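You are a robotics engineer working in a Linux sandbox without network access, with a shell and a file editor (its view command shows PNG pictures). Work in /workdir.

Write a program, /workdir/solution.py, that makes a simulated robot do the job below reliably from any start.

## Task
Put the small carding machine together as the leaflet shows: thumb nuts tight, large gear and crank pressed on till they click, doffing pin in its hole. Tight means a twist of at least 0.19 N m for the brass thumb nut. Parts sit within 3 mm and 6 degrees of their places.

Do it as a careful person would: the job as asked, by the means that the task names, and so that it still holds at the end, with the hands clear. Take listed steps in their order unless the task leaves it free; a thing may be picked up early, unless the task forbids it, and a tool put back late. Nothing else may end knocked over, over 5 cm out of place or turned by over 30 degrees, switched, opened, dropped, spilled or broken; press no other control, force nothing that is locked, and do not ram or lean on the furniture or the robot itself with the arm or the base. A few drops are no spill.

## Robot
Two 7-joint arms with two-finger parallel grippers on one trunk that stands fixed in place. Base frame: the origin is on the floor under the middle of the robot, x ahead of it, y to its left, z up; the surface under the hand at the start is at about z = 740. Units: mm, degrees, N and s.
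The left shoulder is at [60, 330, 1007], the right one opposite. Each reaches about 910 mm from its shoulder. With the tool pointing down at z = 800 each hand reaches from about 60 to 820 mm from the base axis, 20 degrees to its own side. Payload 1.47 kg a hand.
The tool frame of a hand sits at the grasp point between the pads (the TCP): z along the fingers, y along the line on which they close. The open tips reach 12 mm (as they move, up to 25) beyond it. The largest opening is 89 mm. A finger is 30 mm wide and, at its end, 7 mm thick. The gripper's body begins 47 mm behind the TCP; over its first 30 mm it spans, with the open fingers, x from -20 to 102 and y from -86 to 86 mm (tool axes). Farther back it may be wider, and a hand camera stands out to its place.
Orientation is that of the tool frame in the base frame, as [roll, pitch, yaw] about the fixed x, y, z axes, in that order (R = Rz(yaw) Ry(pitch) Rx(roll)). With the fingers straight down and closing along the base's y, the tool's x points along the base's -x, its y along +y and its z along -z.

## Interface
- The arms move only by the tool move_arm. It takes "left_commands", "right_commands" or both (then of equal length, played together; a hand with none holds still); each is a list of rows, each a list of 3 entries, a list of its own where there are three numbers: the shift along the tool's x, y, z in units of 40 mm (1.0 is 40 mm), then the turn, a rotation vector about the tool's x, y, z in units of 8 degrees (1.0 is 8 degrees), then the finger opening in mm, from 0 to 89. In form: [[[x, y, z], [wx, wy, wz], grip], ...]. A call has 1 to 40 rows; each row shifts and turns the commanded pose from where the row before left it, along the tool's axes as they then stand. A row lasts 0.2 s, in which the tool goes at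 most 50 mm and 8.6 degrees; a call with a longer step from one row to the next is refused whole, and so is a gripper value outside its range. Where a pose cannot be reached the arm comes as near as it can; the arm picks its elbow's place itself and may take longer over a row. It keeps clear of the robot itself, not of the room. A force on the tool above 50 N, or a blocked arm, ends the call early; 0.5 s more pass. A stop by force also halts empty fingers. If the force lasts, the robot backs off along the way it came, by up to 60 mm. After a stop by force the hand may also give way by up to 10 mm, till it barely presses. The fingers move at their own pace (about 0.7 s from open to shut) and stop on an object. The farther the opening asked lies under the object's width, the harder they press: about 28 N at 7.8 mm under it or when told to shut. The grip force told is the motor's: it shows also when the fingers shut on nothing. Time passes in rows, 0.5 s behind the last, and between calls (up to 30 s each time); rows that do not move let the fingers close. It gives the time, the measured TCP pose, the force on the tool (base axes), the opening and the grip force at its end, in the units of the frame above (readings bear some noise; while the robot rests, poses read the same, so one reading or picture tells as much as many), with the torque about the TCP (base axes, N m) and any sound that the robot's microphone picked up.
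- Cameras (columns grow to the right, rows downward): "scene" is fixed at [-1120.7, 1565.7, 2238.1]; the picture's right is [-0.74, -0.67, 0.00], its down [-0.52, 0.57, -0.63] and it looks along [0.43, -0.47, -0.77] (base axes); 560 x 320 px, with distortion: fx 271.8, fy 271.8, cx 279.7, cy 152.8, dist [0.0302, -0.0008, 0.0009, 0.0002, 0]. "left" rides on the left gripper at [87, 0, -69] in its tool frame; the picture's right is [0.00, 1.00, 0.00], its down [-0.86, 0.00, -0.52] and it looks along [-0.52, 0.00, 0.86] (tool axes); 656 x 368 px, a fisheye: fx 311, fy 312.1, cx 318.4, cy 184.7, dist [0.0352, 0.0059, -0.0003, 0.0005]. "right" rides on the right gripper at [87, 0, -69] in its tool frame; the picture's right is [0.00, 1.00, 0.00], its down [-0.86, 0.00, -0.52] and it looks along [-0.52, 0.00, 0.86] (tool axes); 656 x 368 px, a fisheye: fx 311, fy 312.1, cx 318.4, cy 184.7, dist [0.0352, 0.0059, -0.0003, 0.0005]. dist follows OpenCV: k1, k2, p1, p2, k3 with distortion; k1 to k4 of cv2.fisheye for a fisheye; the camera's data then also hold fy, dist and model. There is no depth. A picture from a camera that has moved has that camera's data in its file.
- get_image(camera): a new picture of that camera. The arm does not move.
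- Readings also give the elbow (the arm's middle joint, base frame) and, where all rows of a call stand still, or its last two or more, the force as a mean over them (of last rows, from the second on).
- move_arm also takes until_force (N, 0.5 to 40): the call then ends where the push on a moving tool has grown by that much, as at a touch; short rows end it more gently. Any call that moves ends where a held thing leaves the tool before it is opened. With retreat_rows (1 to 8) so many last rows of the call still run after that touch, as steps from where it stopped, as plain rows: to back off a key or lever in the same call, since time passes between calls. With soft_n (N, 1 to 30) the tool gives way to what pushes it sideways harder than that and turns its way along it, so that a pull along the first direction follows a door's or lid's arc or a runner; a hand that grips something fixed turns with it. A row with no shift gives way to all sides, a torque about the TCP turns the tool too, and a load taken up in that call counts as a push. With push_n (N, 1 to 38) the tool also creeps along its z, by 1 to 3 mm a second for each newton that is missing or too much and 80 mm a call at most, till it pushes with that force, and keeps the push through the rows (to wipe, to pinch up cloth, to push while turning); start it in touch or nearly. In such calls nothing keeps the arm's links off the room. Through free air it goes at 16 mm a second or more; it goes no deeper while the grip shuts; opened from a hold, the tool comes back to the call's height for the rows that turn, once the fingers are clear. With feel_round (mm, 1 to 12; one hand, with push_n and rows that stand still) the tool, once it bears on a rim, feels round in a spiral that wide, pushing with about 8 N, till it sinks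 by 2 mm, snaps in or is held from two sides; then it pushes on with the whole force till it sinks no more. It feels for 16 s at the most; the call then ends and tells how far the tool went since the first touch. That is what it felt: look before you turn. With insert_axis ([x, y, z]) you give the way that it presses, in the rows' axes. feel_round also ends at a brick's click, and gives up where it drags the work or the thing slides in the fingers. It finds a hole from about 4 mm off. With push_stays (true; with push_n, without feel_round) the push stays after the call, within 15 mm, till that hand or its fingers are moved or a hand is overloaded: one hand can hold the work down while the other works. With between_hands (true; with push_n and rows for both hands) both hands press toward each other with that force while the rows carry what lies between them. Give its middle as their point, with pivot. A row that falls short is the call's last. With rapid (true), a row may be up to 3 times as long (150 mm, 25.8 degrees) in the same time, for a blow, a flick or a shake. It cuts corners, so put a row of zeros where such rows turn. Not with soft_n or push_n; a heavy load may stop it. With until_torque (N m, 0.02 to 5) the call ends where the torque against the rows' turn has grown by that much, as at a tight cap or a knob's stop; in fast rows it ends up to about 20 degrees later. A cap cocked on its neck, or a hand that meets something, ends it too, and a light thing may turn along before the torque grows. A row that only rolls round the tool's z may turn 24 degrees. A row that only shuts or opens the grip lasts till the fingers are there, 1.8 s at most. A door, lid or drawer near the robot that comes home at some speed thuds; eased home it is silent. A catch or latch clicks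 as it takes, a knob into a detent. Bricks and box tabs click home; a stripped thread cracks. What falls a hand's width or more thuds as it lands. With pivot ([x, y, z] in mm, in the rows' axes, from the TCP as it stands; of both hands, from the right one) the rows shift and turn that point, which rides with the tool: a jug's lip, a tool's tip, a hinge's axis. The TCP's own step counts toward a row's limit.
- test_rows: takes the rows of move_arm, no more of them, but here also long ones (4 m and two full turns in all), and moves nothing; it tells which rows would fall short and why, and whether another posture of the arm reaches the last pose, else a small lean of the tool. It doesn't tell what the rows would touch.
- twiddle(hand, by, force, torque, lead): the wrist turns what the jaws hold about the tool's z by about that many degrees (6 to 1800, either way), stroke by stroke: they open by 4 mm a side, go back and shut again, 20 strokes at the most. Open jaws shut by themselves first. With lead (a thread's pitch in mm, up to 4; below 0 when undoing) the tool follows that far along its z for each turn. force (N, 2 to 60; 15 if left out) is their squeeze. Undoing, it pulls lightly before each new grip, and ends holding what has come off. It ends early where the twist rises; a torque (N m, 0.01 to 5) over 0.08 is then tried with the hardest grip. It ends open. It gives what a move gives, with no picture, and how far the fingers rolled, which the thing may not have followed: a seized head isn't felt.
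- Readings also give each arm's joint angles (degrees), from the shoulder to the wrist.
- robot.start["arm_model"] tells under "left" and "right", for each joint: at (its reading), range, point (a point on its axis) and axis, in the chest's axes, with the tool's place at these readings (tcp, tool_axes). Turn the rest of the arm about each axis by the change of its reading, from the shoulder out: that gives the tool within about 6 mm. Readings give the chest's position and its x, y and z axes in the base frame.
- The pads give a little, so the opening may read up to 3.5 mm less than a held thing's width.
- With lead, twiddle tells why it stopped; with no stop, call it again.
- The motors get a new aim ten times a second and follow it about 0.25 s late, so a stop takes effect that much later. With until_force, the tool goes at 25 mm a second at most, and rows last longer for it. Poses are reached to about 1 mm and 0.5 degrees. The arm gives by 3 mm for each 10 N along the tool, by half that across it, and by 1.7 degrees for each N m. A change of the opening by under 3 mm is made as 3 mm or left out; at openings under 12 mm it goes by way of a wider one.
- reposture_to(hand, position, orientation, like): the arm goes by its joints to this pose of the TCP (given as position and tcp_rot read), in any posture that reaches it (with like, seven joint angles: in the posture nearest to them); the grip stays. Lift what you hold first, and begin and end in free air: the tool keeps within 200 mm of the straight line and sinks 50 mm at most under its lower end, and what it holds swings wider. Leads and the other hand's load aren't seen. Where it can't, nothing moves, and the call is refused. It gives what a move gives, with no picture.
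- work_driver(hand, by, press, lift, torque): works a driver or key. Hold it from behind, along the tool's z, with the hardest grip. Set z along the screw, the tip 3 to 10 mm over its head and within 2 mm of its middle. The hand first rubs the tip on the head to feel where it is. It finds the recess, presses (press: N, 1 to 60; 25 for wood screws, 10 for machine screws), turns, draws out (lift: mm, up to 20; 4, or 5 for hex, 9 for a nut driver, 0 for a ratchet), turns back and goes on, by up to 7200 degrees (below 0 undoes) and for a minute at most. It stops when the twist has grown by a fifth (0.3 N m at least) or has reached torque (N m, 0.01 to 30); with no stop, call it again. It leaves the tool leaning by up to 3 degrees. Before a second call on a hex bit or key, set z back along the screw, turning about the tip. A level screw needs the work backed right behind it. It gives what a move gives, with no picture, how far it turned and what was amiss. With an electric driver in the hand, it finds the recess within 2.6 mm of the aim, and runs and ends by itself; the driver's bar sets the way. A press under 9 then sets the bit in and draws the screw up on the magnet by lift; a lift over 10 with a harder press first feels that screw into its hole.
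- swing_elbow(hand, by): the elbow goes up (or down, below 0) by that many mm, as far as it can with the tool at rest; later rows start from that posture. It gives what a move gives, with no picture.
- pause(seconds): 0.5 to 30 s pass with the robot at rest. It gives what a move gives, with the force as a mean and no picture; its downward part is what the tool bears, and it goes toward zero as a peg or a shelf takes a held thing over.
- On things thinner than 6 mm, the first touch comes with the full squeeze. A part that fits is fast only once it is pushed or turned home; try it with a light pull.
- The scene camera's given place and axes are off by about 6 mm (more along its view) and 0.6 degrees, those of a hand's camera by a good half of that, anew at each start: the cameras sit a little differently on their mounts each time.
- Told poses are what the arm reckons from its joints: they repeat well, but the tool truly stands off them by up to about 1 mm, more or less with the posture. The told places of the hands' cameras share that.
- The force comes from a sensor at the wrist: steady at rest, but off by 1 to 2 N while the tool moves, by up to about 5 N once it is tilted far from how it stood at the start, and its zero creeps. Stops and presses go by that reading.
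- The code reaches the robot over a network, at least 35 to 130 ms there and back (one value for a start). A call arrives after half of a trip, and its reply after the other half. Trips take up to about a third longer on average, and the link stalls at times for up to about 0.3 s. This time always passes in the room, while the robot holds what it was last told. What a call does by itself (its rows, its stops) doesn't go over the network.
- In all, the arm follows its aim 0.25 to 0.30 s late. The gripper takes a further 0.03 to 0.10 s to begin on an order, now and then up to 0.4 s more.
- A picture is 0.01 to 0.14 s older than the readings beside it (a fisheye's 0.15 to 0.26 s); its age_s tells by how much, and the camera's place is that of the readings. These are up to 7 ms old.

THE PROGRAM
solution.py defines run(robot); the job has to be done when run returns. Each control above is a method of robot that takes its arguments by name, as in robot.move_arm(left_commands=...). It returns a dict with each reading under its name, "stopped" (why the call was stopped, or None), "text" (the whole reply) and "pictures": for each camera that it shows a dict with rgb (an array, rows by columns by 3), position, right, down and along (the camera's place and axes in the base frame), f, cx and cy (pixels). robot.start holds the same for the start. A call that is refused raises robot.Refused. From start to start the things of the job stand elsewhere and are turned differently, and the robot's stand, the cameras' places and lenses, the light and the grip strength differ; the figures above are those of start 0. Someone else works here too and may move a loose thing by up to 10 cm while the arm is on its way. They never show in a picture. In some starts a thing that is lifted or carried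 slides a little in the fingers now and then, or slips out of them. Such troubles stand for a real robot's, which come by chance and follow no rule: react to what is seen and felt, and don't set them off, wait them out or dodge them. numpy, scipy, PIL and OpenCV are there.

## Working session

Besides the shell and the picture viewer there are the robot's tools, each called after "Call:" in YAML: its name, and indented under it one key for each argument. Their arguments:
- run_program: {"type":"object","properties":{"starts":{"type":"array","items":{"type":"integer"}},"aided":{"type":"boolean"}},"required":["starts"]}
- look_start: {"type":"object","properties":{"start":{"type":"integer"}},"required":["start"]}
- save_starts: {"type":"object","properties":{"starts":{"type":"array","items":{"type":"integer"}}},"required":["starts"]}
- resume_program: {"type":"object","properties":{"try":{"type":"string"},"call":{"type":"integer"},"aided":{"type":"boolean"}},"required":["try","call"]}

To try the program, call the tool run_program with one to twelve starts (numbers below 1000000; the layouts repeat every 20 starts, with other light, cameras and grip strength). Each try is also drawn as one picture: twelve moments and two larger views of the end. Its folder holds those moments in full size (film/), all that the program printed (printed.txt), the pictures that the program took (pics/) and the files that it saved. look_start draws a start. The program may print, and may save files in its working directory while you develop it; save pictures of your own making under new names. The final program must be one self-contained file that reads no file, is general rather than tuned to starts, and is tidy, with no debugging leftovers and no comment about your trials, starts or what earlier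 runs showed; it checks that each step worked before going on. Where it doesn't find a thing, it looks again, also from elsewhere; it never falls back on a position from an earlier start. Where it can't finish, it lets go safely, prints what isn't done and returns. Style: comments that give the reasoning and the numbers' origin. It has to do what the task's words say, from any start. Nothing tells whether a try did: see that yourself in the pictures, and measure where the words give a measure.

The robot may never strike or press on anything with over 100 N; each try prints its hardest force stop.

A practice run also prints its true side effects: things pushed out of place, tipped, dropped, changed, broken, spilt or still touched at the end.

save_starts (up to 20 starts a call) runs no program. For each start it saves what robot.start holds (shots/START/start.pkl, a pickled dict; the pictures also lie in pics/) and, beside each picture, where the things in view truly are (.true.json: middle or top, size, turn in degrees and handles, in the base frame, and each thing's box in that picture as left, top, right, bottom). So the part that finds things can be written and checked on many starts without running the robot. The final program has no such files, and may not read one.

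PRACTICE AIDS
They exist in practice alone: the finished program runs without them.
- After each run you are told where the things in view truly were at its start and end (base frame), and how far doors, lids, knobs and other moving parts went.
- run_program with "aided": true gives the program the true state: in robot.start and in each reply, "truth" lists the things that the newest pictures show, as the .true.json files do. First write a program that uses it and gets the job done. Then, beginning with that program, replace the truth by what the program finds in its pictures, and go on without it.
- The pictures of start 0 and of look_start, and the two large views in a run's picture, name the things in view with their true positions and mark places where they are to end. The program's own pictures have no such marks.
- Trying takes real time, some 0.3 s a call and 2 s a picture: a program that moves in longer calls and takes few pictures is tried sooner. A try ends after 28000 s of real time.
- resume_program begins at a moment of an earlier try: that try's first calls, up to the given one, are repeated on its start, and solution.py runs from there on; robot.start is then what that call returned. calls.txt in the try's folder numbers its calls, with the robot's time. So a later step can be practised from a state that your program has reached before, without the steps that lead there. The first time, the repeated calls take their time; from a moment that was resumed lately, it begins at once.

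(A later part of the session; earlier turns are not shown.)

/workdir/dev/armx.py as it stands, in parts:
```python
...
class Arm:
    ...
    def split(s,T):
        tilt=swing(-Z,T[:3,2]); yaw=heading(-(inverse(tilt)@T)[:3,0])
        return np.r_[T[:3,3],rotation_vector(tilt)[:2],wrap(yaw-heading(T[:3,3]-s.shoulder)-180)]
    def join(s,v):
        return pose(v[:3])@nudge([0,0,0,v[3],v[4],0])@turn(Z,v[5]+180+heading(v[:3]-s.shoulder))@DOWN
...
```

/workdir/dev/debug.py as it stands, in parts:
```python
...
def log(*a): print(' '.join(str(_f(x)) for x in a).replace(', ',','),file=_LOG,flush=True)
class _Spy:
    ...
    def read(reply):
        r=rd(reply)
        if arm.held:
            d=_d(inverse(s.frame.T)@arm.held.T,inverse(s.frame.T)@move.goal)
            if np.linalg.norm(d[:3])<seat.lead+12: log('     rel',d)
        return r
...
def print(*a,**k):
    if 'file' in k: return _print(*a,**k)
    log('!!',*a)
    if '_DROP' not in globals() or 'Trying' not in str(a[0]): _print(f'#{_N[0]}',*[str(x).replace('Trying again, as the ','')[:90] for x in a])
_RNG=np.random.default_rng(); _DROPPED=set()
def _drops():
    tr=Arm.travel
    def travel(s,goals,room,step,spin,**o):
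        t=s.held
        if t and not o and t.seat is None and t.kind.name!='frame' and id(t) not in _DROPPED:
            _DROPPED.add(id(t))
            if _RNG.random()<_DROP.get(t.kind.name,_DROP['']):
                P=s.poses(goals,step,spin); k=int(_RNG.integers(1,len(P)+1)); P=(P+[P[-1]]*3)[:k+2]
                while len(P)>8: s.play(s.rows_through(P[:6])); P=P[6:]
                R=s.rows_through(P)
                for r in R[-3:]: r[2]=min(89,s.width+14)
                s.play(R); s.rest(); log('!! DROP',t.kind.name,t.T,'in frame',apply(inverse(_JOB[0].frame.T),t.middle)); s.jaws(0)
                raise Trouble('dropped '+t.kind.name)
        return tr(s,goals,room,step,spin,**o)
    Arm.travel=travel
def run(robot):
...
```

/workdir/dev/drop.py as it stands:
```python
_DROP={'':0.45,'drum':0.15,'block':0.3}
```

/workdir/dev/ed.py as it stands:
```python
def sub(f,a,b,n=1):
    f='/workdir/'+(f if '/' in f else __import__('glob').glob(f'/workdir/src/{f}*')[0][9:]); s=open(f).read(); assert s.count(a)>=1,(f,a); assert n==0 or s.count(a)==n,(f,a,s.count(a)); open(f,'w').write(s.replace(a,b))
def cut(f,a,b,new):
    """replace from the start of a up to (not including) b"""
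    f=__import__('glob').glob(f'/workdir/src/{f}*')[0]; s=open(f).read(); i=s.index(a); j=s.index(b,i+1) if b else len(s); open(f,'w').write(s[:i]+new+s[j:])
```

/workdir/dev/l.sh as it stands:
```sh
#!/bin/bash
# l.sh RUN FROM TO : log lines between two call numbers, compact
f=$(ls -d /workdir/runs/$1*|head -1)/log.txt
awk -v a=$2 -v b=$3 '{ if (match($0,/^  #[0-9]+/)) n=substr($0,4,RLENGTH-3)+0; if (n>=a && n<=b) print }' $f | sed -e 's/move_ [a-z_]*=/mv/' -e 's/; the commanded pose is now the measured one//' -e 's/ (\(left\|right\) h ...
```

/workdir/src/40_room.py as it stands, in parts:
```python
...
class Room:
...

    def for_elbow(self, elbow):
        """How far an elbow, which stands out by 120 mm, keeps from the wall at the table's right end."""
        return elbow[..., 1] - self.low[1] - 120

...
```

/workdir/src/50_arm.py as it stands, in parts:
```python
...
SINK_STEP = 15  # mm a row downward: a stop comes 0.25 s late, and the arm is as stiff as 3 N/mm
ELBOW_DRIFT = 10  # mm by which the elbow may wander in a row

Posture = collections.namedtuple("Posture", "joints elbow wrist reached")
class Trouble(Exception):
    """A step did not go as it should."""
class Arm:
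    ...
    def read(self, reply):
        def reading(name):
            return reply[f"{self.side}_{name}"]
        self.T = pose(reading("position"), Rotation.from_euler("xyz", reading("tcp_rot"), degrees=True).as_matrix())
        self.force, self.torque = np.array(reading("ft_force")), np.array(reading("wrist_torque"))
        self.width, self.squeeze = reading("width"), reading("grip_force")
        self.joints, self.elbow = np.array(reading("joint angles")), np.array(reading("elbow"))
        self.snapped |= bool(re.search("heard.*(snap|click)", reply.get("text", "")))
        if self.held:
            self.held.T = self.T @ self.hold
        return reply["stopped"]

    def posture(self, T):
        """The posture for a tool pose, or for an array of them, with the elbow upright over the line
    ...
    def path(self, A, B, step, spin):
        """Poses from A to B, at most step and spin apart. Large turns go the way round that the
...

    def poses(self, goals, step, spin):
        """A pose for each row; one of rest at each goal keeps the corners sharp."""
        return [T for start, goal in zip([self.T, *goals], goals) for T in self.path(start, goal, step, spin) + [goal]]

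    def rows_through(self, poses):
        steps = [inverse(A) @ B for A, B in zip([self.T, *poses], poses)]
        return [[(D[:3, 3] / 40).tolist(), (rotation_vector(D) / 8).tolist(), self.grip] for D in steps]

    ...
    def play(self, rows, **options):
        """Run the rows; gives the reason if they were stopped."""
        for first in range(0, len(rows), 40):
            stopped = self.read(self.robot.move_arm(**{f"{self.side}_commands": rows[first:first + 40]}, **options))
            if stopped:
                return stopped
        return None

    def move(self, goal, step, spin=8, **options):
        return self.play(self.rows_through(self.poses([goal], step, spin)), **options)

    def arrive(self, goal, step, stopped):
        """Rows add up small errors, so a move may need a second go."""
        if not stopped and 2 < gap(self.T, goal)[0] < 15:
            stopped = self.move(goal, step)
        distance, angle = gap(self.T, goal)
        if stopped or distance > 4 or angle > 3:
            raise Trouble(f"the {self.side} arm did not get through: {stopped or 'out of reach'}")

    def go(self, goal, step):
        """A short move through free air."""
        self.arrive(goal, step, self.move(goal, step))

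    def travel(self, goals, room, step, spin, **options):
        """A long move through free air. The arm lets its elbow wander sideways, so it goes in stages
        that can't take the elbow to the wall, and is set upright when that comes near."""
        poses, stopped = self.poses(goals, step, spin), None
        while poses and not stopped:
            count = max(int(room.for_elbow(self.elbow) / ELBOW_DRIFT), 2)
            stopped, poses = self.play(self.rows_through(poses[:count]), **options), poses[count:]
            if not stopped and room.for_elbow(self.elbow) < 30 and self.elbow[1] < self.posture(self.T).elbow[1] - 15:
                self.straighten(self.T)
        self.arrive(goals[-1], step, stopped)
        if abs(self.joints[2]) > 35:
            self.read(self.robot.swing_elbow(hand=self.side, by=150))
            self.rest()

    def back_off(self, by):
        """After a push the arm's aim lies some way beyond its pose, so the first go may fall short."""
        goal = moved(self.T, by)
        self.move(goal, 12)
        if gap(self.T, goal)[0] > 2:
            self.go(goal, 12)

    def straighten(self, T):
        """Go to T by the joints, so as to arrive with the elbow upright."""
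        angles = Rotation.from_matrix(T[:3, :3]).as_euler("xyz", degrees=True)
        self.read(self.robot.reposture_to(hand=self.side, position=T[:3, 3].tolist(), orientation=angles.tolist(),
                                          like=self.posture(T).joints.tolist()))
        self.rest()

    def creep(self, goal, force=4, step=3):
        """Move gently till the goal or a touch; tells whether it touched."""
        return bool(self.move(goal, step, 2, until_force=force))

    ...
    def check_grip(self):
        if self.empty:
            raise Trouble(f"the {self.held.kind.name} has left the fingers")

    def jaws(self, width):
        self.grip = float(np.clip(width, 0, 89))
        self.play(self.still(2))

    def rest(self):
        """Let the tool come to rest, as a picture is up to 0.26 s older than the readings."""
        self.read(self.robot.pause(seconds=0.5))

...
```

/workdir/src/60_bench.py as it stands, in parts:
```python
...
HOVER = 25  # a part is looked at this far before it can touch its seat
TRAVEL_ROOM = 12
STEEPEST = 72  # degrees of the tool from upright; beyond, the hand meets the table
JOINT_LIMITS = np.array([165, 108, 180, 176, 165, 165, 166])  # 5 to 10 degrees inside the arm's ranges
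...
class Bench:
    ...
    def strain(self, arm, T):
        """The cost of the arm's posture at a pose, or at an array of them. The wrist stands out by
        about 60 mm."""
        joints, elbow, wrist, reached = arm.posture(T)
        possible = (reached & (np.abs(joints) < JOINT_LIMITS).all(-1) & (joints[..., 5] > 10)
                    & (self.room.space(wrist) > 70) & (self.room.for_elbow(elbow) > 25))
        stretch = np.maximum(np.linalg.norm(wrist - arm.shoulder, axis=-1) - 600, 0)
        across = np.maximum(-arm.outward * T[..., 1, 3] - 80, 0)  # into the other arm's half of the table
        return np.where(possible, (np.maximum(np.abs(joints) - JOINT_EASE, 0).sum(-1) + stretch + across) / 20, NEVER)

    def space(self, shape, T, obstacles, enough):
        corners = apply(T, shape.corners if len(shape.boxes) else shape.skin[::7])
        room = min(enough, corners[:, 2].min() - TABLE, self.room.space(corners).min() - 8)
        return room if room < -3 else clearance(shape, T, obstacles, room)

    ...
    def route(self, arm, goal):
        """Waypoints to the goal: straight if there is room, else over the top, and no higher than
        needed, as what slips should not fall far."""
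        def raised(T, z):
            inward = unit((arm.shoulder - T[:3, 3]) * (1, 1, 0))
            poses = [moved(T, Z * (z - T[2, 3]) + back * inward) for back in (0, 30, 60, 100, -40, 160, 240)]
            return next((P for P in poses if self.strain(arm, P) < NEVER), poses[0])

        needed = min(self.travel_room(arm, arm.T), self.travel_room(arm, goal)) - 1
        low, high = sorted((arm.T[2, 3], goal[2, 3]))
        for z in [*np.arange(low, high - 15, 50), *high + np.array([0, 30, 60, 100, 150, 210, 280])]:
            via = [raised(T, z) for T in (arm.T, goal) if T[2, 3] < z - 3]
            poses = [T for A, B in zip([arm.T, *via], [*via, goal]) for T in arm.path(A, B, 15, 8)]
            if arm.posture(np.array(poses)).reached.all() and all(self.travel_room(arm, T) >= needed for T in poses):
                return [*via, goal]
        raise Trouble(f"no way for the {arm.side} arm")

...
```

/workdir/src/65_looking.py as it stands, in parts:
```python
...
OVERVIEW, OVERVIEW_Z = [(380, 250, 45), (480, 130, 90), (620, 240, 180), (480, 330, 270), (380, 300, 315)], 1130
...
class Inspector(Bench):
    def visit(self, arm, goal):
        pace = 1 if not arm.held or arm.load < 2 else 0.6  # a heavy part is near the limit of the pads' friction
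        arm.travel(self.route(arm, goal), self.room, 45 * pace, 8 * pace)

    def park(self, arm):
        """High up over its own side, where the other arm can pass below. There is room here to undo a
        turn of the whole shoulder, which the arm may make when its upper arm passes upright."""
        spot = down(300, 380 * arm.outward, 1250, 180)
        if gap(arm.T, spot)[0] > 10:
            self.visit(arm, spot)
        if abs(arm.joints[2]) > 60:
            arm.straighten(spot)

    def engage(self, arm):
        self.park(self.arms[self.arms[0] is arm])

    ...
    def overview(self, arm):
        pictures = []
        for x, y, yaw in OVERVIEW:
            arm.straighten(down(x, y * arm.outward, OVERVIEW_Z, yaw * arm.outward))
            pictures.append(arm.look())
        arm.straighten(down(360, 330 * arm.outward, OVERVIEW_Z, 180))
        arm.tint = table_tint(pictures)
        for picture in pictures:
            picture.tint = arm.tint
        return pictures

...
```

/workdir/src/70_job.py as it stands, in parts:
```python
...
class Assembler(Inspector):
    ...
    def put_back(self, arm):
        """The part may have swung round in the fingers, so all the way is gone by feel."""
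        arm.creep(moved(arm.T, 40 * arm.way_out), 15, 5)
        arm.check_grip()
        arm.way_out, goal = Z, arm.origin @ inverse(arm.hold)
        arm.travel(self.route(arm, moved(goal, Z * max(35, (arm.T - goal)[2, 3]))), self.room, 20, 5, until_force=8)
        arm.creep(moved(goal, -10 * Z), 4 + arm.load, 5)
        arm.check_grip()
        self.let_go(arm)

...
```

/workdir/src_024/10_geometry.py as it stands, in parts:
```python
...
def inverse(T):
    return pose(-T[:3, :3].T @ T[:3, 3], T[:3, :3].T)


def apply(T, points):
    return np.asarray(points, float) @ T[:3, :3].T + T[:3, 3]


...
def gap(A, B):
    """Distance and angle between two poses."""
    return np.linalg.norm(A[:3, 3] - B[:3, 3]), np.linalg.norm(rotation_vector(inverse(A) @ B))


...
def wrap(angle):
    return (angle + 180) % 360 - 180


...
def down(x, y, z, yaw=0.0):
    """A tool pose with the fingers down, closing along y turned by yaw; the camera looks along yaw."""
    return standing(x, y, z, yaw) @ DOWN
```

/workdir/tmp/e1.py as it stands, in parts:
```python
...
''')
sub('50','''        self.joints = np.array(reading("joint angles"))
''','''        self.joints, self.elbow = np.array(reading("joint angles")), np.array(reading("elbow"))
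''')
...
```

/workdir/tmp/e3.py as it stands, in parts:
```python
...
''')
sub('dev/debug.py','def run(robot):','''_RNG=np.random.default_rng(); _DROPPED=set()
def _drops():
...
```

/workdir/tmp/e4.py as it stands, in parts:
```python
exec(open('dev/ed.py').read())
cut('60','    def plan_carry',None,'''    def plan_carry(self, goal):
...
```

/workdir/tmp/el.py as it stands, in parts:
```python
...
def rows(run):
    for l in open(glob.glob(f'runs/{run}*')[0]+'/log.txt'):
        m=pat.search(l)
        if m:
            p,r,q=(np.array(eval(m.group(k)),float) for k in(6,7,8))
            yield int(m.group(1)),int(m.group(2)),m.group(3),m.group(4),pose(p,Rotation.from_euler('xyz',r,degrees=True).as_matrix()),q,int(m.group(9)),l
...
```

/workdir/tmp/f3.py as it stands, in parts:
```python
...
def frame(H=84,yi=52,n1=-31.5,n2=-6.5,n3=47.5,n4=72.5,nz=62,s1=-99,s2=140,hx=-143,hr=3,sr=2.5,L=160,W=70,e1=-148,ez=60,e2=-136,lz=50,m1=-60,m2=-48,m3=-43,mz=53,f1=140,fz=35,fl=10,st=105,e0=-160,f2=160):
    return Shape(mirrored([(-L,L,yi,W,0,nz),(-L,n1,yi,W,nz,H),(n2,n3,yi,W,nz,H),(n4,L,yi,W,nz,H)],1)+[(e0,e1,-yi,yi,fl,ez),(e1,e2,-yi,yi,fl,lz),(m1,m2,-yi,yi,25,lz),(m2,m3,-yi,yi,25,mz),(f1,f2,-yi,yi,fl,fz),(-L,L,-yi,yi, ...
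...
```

```bash
cd /workdir && cat > tmp/rp.py <<'E'
exec(open('tmp/el.py').read().split("if __name__")[0])
import re
for run in sys.argv[1:]:
    tt={int(l.split()[0]):float(l.split()[1]) for l in open(glob.glob(f'runs/{run}*')[0]+'/calls.txt') if l[0].isdigit()}
    last={}; out=[]
    for n,t,s,name,T,q,ey,l in rows(run):
        if name=='repos' and s in last: out.append(f'#{n} dq{np.abs(q-last[s][1]).max():.0f} (j{np.abs(q-last[s][1]).argmax()+1}) d{gap(T,last[s][0])[0]:.0f} dt{tt[n+1]-tt[n]:.1f}/{tt[n]-tt[n-1]:.1f}')
        last[s]=T,q
    print('; '.join(out[:40]))
E
python3 tmp/rp.py 025_start121; head -12 runs/025_start121/calls.txt; W=250 dev/l.sh 025_start121 1 12 1
```

```text
#5 dq125 (j7) d53 dt1.0/3.3; #8 dq56 (j7) d157 dt1.1/1.9; #11 dq73 (j7) d179 dt1.0/2.3; #14 dq81 (j7) d167 dt1.1/2.4; #17 dq51 (j7) d105 dt1.0/1.8; #20 dq141 (j7) d36 dt1.1/3.6; #22 dq125 (j7) d54 dt1.0/3.3; #25 dq55 (j7) d156 dt1.0/2.1; #28 dq74 (j7) d179 dt1.0/2.3; #31 dq81 (j7) d167 dt1.1/2.4; #34 dq51 (j7) d104 dt1.1/1.8; #37 dq141 (j7) d36 dt1.1/3.6; #334 dq160 (j3) d0 dt1.1/3.9
1 3.9 s reposture_to
2 4.9 s pause
3 8.6 s reposture_to
4 9.6 s pause
5 12.9 s reposture_to
6 13.9 s pause
7 14.0 s get_image
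8 15.9 s reposture_to
9 17.0 s pause
10 17.1 s get_image
11 19.4 s reposture_to
12 20.4 s pause
  #1 t4 l repos [399.7,299.7,1129.9] [-179.8,0.2,0.1] F [-0.2,0.1,-0.3] M [-0.01,-0.03,0.01] w 88.8 0.1 q [4,-25,1,114,0,91,5] ely 334
  #2 t5 l pause seconds=0.5 [399.8,299.6,1129.8] [-179.8,0.2,0.2] F [-0.1,0.2,-0.2] M [-0.02,-0.02,0.01] w 88.8 0 q [4,-25,1,114,0,91,5] ely 334
  #3 t9 r repos [399.6,-299.8,1130.6] [179.9,-0.1,0] F [0.1,0,-0.1] M [0,0.03,0] w 88.8 0.1 q [4,-25,1,114,0,91,5] ely -334
  #4 t10 r pause seconds=0.5 [399.8,-299.8,1130.4] [179.9,-0.1,0.1] F [0.1,-0.1,-0.2] M [0.01,0.02,0] w 88.8 0 q [4,-25,1,114,0,91,5] ely -334
  #5 t13 l repos [379.8,250,1129.8] [-179.9,0.1,-134.9] F [-0.2,0.1,-0.1] M [-0.01,-0.04,0] w 88.8 0.1 q [16,-27,-1,116,0,91,-120] ely 354
  #6 t14 l pause seconds=0.5 [379.9,249.6,1129.9] [-179.9,0.1,-134.9] F [-0.1,-0.1,-0.1] M [0.02,-0.01,0] w 88.8 0 q [16,-27,-1,116,0,91,-120] ely 354
  #7 image left P0 None
  #8 t16 l repos [480.4,129.3,1129.8] [179.9,0.1,-89.8] F [-0.2,-0.3,-0.3] M [0.04,-0.04,0.01] w 88.8 0.1 q [22,-1,3,91,0,90,-64] ely 309
  #9 t17 l pause seconds=0.5 [480.1,129.8,1129.7] [-180,0,-89.9] F [-0.6,-0.5,-0.3] M [0.07,-0.09,0.01] w 88.8 0 q [22,-1,3,91,0,90,-64] ely 310
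  #10 image left P1 None
  #11 t19 l repos [620.8,240.5,1129.7] [179.9,0,0.1] F [-0.1,0.2,-0.1] M [-0.02,-0.03,0] w 88.8 0.1 q [10,23,-2,60,1,97,9] ely 303
  #12 t20 l pause seconds=0.5 [620.5,240.2,1129.8] [179.9,0,-0.1] F [-0.3,-0.1,0.1] M [0.02,-0.06,0] w 88.8 0.1 q [10,23,-2,60,1,97,9] ely 303
```

```bash
cd /workdir && cat > tmp/e5.py <<'E'
exec(open('dev/ed.py').read())
cut('50','    def poses(self','    def rows_through','')
cut('50','    def move(self','    def back_off','''    def move(self, goal, step, spin=8, **options):
        """The last row is one of rest."""
        return self.play(self.rows_through(self.path(self.T, goal, step, spin) + [goal]), **options)

    def check_move(self, stopped):
        if stopped:
            raise Trouble(f"the {self.side} arm did not get through: {stopped}")
        if self.held:
            self.check_grip()

    def go(self, goal, step=45, spin=8, **options):
        """A short move through free air. Rows add up small errors, so it may need a second go."""
        self.check_move(self.move(goal, step, spin, **options))
        if 2 < gap(self.T, goal)[0] < 15:
            self.check_move(self.move(goal, step, spin, **options))
        self.check_move(np.greater(gap(self.T, goal), (4, 3)).any() and "out of reach")

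    def reposture(self, T, joints=None):
        """Go to T by the joints, so as to arrive with these angles, or else with the elbow upright."""
        angles = Rotation.from_matrix(T[:3, :3]).as_euler("xyz", degrees=True)
        joints = self.posture(T).joints if joints is None else joints
        self.check_move(self.read(self.robot.reposture_to(
            hand=self.side, position=T[:3, 3].tolist(), orientation=angles.tolist(), like=joints.tolist())))

    def stages(self, goal, twist):
        """Poses on the way to the goal, each with joint angles that bring the elbow nearer to upright. From
        one to the next, the last joint turns by up to twist."""
        poses = self.path(self.T, goal, 15, 4)
        upright = self.posture(np.array([self.T, *poses])).joints
        joints = upright + np.linspace(1, 0, len(upright))[:, None] * wrap(self.joints - upright[0])
        done = np.cumsum((np.abs(np.diff(joints, axis=0)) / np.r_[[STAGE] * 6, twist]).max(1))
        ends = np.searchsorted(done, np.linspace(0, done[-1], int(done[-1]) + 2)[1:-1])
        return [(poses[k], joints[k + 1]) for k in sorted({*ends, len(poses) - 1})]

    def travel(self, goals, pace=1, **options):
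        """A long move through free air. In rows the arm lets its elbow wander, as far as to the wall, so
        they serve only for straight up and down, or in short stages for a slower pace."""
        for goal in goals:
            start, end = self.posture(np.array([self.T, goal])).joints
            if np.abs(end - start)[::2].max() < 8:
                self.go(goal, 45 * pace, 8 * pace, **options)
                continue
            for T, joints in self.stages(goal, 180 if pace == 1 else 45):
                if pace < 1:
                    self.check_move(self.move(T, 45 * pace, 8 * pace, **options))
                try:
                    self.reposture(T, joints)
                except self.robot.Refused:
                    self.go(T, 45 * pace, 8 * pace, **options)
            if goal is goals[-1]:
                self.rest()

''')
cut('50','    def straighten','    def creep','')
sub('50','''ELBOW_DRIFT = 10  # mm by which the elbow may wander in a row
''','''STAGE = 16  # degrees of a joint in one move by the joints; the tool then keeps within 6 mm of a straight line
''')
sub('50','''        self.joints, self.elbow = np.array(reading("joint angles")), np.array(reading("elbow"))
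''','''        self.joints = np.array(reading("joint angles"))
''')
cut('40','    def for_elbow','    def space','')
sub('60','(self.room.for_elbow(elbow) > 25))','(elbow[..., 1] > self.room.low[1] + 145))')
sub('60','''The wrist stands out by
        about 60 mm."""''','''Wrist and elbow stand
        out by about 60 and 120 mm."""''')
sub('60','''        needed, as what slips should not fall far."""''','''        needed, as what slips should not fall far. The last 70 mm of a descent are straight down."""''')
sub('60','''        low, high = sorted((arm.T[2, 3], goal[2, 3]))
''','''        low, high = min(arm.T[2, 3], goal[2, 3] + 70), max(arm.T[2, 3], goal[2, 3])
''')
sub('60','TRAVEL_ROOM = 12\n','TRAVEL_ROOM = 15\n')
cut('65','    def visit(','    def engage','''    def visit(self, arm, goal):
        heavy = arm.held and arm.load > 2  # near the limit of the pads' friction
        arm.travel(self.route(arm, goal), 0.6 if heavy else 1)

    def park(self, arm):
        """High up over its own side, where the other arm can pass below."""
        spot = down(300, 380 * arm.outward, 1250, 180)
        if gap(arm.T, spot)[0] > 10:
            self.visit(arm, spot)

''')
sub('65','''            arm.straighten(down(x, y * arm.outward, OVERVIEW_Z, yaw * arm.outward))
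''','''            arm.reposture(down(x, y * arm.outward, OVERVIEW_Z, yaw * arm.outward))
            arm.rest()
''')
sub('65','arm.straighten(','arm.reposture(',0)
sub('70','self.room, 20, 5, until_force=8)','0.5, until_force=8)')
# debug drop wrapper
s=open('dev/debug.py').read(); i=s.index('    def travel(s,goals'); j=s.index('    Arm.travel=travel')
s=s[:i]+'''    def travel(s,goals,pace=1,**o):
        t=s.held
        if t and not o and t.seat is None and t.kind.name!='frame' and id(t) not in _DROPPED:
            _DROPPED.add(id(t))
            if _RNG.random()<_DROP.get(t.kind.name,_DROP['']):
                P=[(n,T) for n,(A,B) in enumerate(zip([s.T,*goals],goals)) for T in s.path(A,B,45,8)]; k=int(_RNG.integers(0,len(P))); a=max(k-3,0)
                if a: tr(s,goals[:P[a][0]]+[P[a][1]],pace)
                R=s.rows_through(([T for n,T in P]+[P[-1][1]]*3)[a+(a>0):k+3])
                for r in R[-3:]: r[2]=min(89,s.width+14)
                s.play(R); s.rest(); log('!! DROP',t.kind.name,t.T,'in frame',apply(inverse(_JOB[0].frame.T),t.middle)); s.jaws(0)
                raise Trouble('dropped '+t.kind.name)
        return tr(s,goals,pace,**o)
'''+s[j:]; open('dev/debug.py','w').write(s)
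E
python3 tmp/e5.py; for r in 112 113 114 116 117 126 130; do echo "--- $r"; grep -nE "^(!!|==)" runs/025_start$r/log.txt | sed -e 's/Trying again,as //' -e 's/ real.*//' -e 's/; the commanded.*//' -e 's/ hx.*in frame/ F/'| cut -c1-130 | tail -22; done
```

```text
--- 112
95:== STEP 0 frame call 67
138:== STEP 1 block call 105
181:== STEP 2 block call 138
224:== STEP 3 block call 171
242:!! the fingers did not close on the block.
319:== STEP 4 block call 250
362:== STEP 5 pan call 283
407:== STEP 6 drum call 317
441:!! DROP drum <[612.9,-40.2,905.4] F [64.7,-36.02,165.39]
443:!! dropped drum.
472:!! the drum has shifted in the fingers.
499:!! the right arm did not get through: stopped in row 5 (right hand): the held thing left the tool
597:!! no drum was found.
690:!! no drum was found.
781:!! STOPPED at step 6 no drum was found
--- 113
88:== STEP 0 frame call 60
133:== STEP 1 block call 100
176:== STEP 2 block call 133
193:!! the fingers met something on their way to the block.
227:!! DROP block <[426.0,-75.4,908.2] F [-79.64,-88.2,160.84]
229:!! dropped block.
306:== STEP 3 block call 241
351:== STEP 4 block call 275
371:!! no way was found to grip the block.
388:!! no way was found to grip the block.
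405:!! STOPPED at step 4 no way was found to grip the block
--- 114
91:== STEP 0 frame call 63
130:== STEP 1 block call 97
173:== STEP 2 block call 130
216:== STEP 3 block call 163
260:== STEP 4 block call 197
282:!! DROP block <[465.7,124.5,849.9] F [-19.52,61.0,120.87]
284:!! dropped block.
328:!! no way for the left arm.
364:!! no way for the left arm.
400:!! STOPPED at step 4 no way for the left arm
--- 116
95:== STEP 0 frame call 67
161:== STEP 1 block call 124
178:!! DROP block <[593.1,75.0,880.0] F [32.58,98.24,151.0]
180:!! dropped block.
225:== STEP 2 block call 171
256:== STEP 3 block call 192
262:!! no way was found to grip the block.
423:!! STOPPED at step 3 it was tried too often
--- 117
96:== STEP 0 frame call 68
97:== STEP 1 block call 68
130:!! DROP block <[451.6,420.5,879.4] F [-3.6,343.56,150.43]
132:!! dropped block.
201:== STEP 2 block call 153
224:!! DROP block <[546.1,176.6,878.8] F [48.32,87.36,149.78]
226:!! dropped block.
293:== STEP 3 block call 228
337:!! the block has left the fingers.
404:== STEP 4 block call 321
426:!! DROP block <[383.3,237.4,902.8] F [-99.59,174.19,152.09]
428:!! dropped block.
495:== STEP 5 pan call 395
520:!! DROP pan <[418.3,66.6,850.7] F [-96.3,0.35,131.7]
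522:!! dropped pan.
556:!! no way was found to grip the pan.
575:!! no way was found to grip the pan.
594:!! STOPPED at step 5 no way was found to grip the pan
--- 126
92:== STEP 0 frame call 64
120:!! the left arm did not get through: out of reach.
138:== STEP 1 block call 103
173:== STEP 2 block call 128
208:== STEP 3 block call 153
228:!! DROP block <[446.4,30.8,844.5] F [-27.62,15.8,115.5]
230:!! dropped block.
269:!! DROP block <[440.2,445.7,776.0] F [0.79,429.76,47.04]
271:!! dropped block.
459:!! STOPPED at step 3 it was tried too often
--- 130
93:== STEP 0 frame call 65
166:== STEP 1 block call 128
211:== STEP 2 block call 162
242:== STEP 3 block call 183
277:== STEP 4 block call 208
319:== STEP 5 pan call 240
338:!! DROP pan <[508.7,195.2,880.8] F [-5.52,91.82,161.84]
340:!! dropped pan.
389:== STEP 6 drum call 292
420:!! DROP drum <[589.5,-275.0,889.5] F [108.21,-373.02,149.48]
422:!! dropped drum.
501:== STEP 7 roller call 383
518:!! DROP roller <[555.5,-60.1,906.1] F [62.2,-162.4,165.83]
520:!! dropped roller.
549:!! no way for the right arm.
575:!! no way for the right arm.
601:!! STOPPED at step 7 no way for the right arm
```

```bash
cd /workdir; wc -l src/*
```

```text
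   117 src/10_geometry.py
   180 src/20_shapes.py
    39 src/25_parts.py
    82 src/27_kinds.py
   255 src/30_pictures.py
   133 src/35_search.py
    38 src/40_room.py
   101 src/45_grasps.py
   197 src/50_arm.py
   339 src/60_bench.py
   160 src/65_looking.py
   403 src/70_job.py
  2044 total
```

```bash
cd /workdir; cat src/50_arm*
```

```text
# ----------------------------------------------------------------------------
# The arms.
# ----------------------------------------------------------------------------

# From robot.start["arm_model"]: the links' lengths and how far each is bent off its own axis,
# and the wrist joint's place behind the TCP and beside the tool's axis.
UPPER_ARM, UPPER_BEND, FOREARM, FOREARM_BEND = 297.7, np.radians(10.2), 351.2, np.radians(12.7)
HAND_LENGTH, WRIST_OFFSET = 247.0, 76.0

SINK_STEP = 15  # mm a row downward: a stop comes 0.25 s late, and the arm is as stiff as 3 N/mm
STAGE = 16  # degrees of a joint in one move by the joints; the tool then keeps within 6 mm of a straight line

Posture = collections.namedtuple("Posture", "joints elbow wrist reached")


class Trouble(Exception):
    """A step did not go as it should."""


class Arm:
    def __init__(self, robot, side):
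        self.robot, self.side = robot, side
        self.outward = 1 if side == "left" else -1
        self.shoulder = np.array([60.0, 330.0 * self.outward, 1007.0])
        self.tint = None
        self.grip = 89.0
        self.held = None  # the thing in the fingers,
        self.hold = None  # its pose in the tool frame,
        self.grasp = None  # how it was taken,
        self.origin = None  # where from,
        self.load = 0.0  # its weight,
        self.way_out = Z  # and the direction that frees it
        self.snapped = False  # whether it has been heard to click home
        self.read(robot.start)
        camera = robot.start["pictures"][side]
        axes = Rotation.from_matrix(np.transpose([camera["right"], camera["down"], camera["along"]])).as_matrix()
        self.mount = inverse(self.T) @ pose(camera["position"], axes)

    def read(self, reply):
        def reading(name):
            return reply[f"{self.side}_{name}"]
        self.T = pose(reading("position"), Rotation.from_euler("xyz", reading("tcp_rot"), degrees=True).as_matrix())
        self.force, self.torque = np.array(reading("ft_force")), np.array(reading("wrist_torque"))
        self.width, self.squeeze = reading("width"), reading("grip_force")
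        self.joints = np.array(reading("joint angles"))
        self.snapped |= bool(re.search("heard.*(snap|click)", reply.get("text", "")))
        if self.held:
            self.held.T = self.T @ self.hold
        return reply["stopped"]

    def posture(self, T):
        """The posture for a tool pose, or for an array of them, with the elbow upright over the line
        from shoulder to wrist. The wrist's offset depends on where the forearm comes from, hence
        the few rounds."""
        x, z, tcp = T[..., :3, 0], T[..., :3, 2], T[..., :3, 3]
        offset = unit(np.cross(z, np.cross(tcp - self.shoulder + 300 * Z * z[..., 2:], z)))
        for _ in range(5):
            wrist = tcp - HAND_LENGTH * z - WRIST_OFFSET * offset
            way = wrist - self.shoulder
            reach = np.linalg.norm(way, axis=-1)
            span, slope = np.clip(reach, 150, UPPER_ARM + FOREARM - 1), np.arccos(way[..., 2] / reach)
            upper = slope - np.arccos((span ** 2 + UPPER_ARM ** 2 - FOREARM ** 2) / (2 * span * UPPER_ARM))
            fore = slope + np.arccos((span ** 2 + FOREARM ** 2 - UPPER_ARM ** 2) / (2 * span * FOREARM)) + FOREARM_BEND
            out = unit(way * (1, 1, 0))
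            upper_axis, fore_axis = (out * np.sin(a)[..., None] + Z * np.cos(a)[..., None] for a in (upper, fore))
            hinge = unit(np.cross(fore_axis, z))
            offset = np.cross(z, hinge)
        q = np.stack([heading(out), np.degrees(upper - UPPER_BEND), 0 * upper, np.degrees(fore - upper + UPPER_BEND),
                      angle_about(fore_axis, np.cross(Z, out), hinge), angle_between(fore_axis, z),
                      angle_about(z, offset, x)], -1)
        q[..., ::2] *= -self.outward
        return Posture(q, self.shoulder + UPPER_ARM * upper_axis, wrist, (reach > 165) & (reach < UPPER_ARM + FOREARM - 6))

    def axes_at(self, q):
        """The tool's orientation at these joint angles."""
        signed = np.where(np.arange(7) % 2, q, -self.outward * np.asarray(q)) + (0, 0, 0, 0, 0, 0, 180)
        return functools.reduce(np.matmul, map(turn, (Z, Y, Z, Y, Z, Y, Z), signed))[:3, :3]

    def path(self, A, B, step, spin):
        """Poses from A to B, at most step and spin apart. Large turns go the way round that the
        last joint allows."""
        distance, angle = gap(A, B)
        a, b = self.posture(np.array([A, B])).joints
        if abs(a[6] - b[6]) > 120 and angle > 15:
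            half = pose((A[:3, 3] + B[:3, 3]) / 2, self.axes_at((a + b) / 2))
            return self.path(A, half, step, spin) + self.path(half, B, step, spin)
        count = 1 + int(max(distance / step, angle / spin, (A[2, 3] - B[2, 3]) / SINK_STEP))
        return [between(A, B, (k + 1) / count) for k in range(count)]

    def rows_through(self, poses):
        steps = [inverse(A) @ B for A, B in zip([self.T, *poses], poses)]
        return [[(D[:3, 3] / 40).tolist(), (rotation_vector(D) / 8).tolist(), self.grip] for D in steps]

    def still(self, count=1):
        return [[[0, 0, 0], [0, 0, 0], self.grip]] * count

    def play(self, rows, **options):
        """Run the rows; gives the reason if they were stopped."""
        for first in range(0, len(rows), 40):
            stopped = self.read(self.robot.move_arm(**{f"{self.side}_commands": rows[first:first + 40]}, **options))
            if stopped:
                return stopped
        return None

    def move(self, goal, step, spin=8, **options):
        """The last row is one of rest."""
        return self.play(self.rows_through(self.path(self.T, goal, step, spin) + [goal]), **options)

    def check_move(self, stopped):
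        if stopped:
            raise Trouble(f"the {self.side} arm did not get through: {stopped}")
        if self.held:
            self.check_grip()

    def go(self, goal, step=45, spin=8, **options):
        """A short move through free air. Rows add up small errors, so it may need a second go."""
        self.check_move(self.move(goal, step, spin, **options))
        if 2 < gap(self.T, goal)[0] < 15:
            self.check_move(self.move(goal, step, spin, **options))
        self.check_move(np.greater(gap(self.T, goal), (4, 3)).any() and "out of reach")

    def reposture(self, T, joints=None):
        """Go to T by the joints, so as to arrive with these angles, or else with the elbow upright."""
        angles = Rotation.from_matrix(T[:3, :3]).as_euler("xyz", degrees=True)
        joints = self.posture(T).joints if joints is None else joints
        self.check_move(self.read(self.robot.reposture_to(
            hand=self.side, position=T[:3, 3].tolist(), orientation=angles.tolist(), like=joints.tolist())))

    def stages(self, goal, twist):
        """Poses on the way to the goal, each with joint angles that bring the elbow nearer to upright. From
        one to the next, the last joint turns by up to twist."""
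        poses = self.path(self.T, goal, 15, 4)
        upright = self.posture(np.array([self.T, *poses])).joints
        joints = upright + np.linspace(1, 0, len(upright))[:, None] * wrap(self.joints - upright[0])
        done = np.cumsum((np.abs(np.diff(joints, axis=0)) / np.r_[[STAGE] * 6, twist]).max(1))
        ends = np.searchsorted(done, np.linspace(0, done[-1], int(done[-1]) + 2)[1:-1])
        return [(poses[k], joints[k + 1]) for k in sorted({*ends, len(poses) - 1})]

    def travel(self, goals, pace=1, **options):
        """A long move through free air. In rows the arm lets its elbow wander, as far as to the wall, so
        they serve only for straight up and down, or in short stages for a slower pace."""
        for goal in goals:
            start, end = self.posture(np.array([self.T, goal])).joints
            if np.abs(end - start)[::2].max() < 8:
                self.go(goal, 45 * pace, 8 * pace, **options)
                continue
            for T, joints in self.stages(goal, 180 if pace == 1 else 45):
                if pace < 1:
                    self.check_move(self.move(T, 45 * pace, 8 * pace, **options))
                try:
                    self.reposture(T, joints)
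                except self.robot.Refused:
                    self.go(T, 45 * pace, 8 * pace, **options)
            if goal is goals[-1]:
                self.rest()

    def back_off(self, by):
        """After a push the arm's aim lies some way beyond its pose, so the first go may fall short."""
        goal = moved(self.T, by)
        self.move(goal, 12)
        if gap(self.T, goal)[0] > 2:
            self.go(goal, 12)

    def creep(self, goal, force=4, step=3):
        """Move gently till the goal or a touch; tells whether it touched."""
        return bool(self.move(goal, step, 2, until_force=force))

    @property
    def empty(self):
        """Whether the fingers have closed past what they took. The pads give by up to 3.5 mm."""
        return self.width < max(self.grasp.width - 3.5, 1)

    def check_grip(self):
        if self.empty:
            raise Trouble(f"the {self.held.kind.name} has left the fingers")

    def jaws(self, width):
        self.grip = float(np.clip(width, 0, 89))
        self.play(self.still(2))

    def rest(self):
        """Let the tool come to rest, as a picture is up to 0.26 s older than the readings."""
        self.read(self.robot.pause(seconds=0.5))

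    def look(self):
        data = self.robot.get_image(camera=self.side)["pictures"][self.side]
        return Picture(data, self.T, self.width, self.mount, self.tint)

    def limbs(self, tools):
        """Points along the forearm and the hand, for an array of tool poses."""
        _, elbow, wrist, _ = self.posture(tools)
        share = np.linspace(0, 1, 6)[:, None, None]
        return np.concatenate([elbow + share * (wrist - elbow), tools[:, :3, 3] - share * HAND_LENGTH * tools[:, :3, 2]])

    def easy_yaw(self, point):
        """The yaw of a hand that points down at this point with its last joint in the middle."""
        return heading(self.shoulder - point)
```

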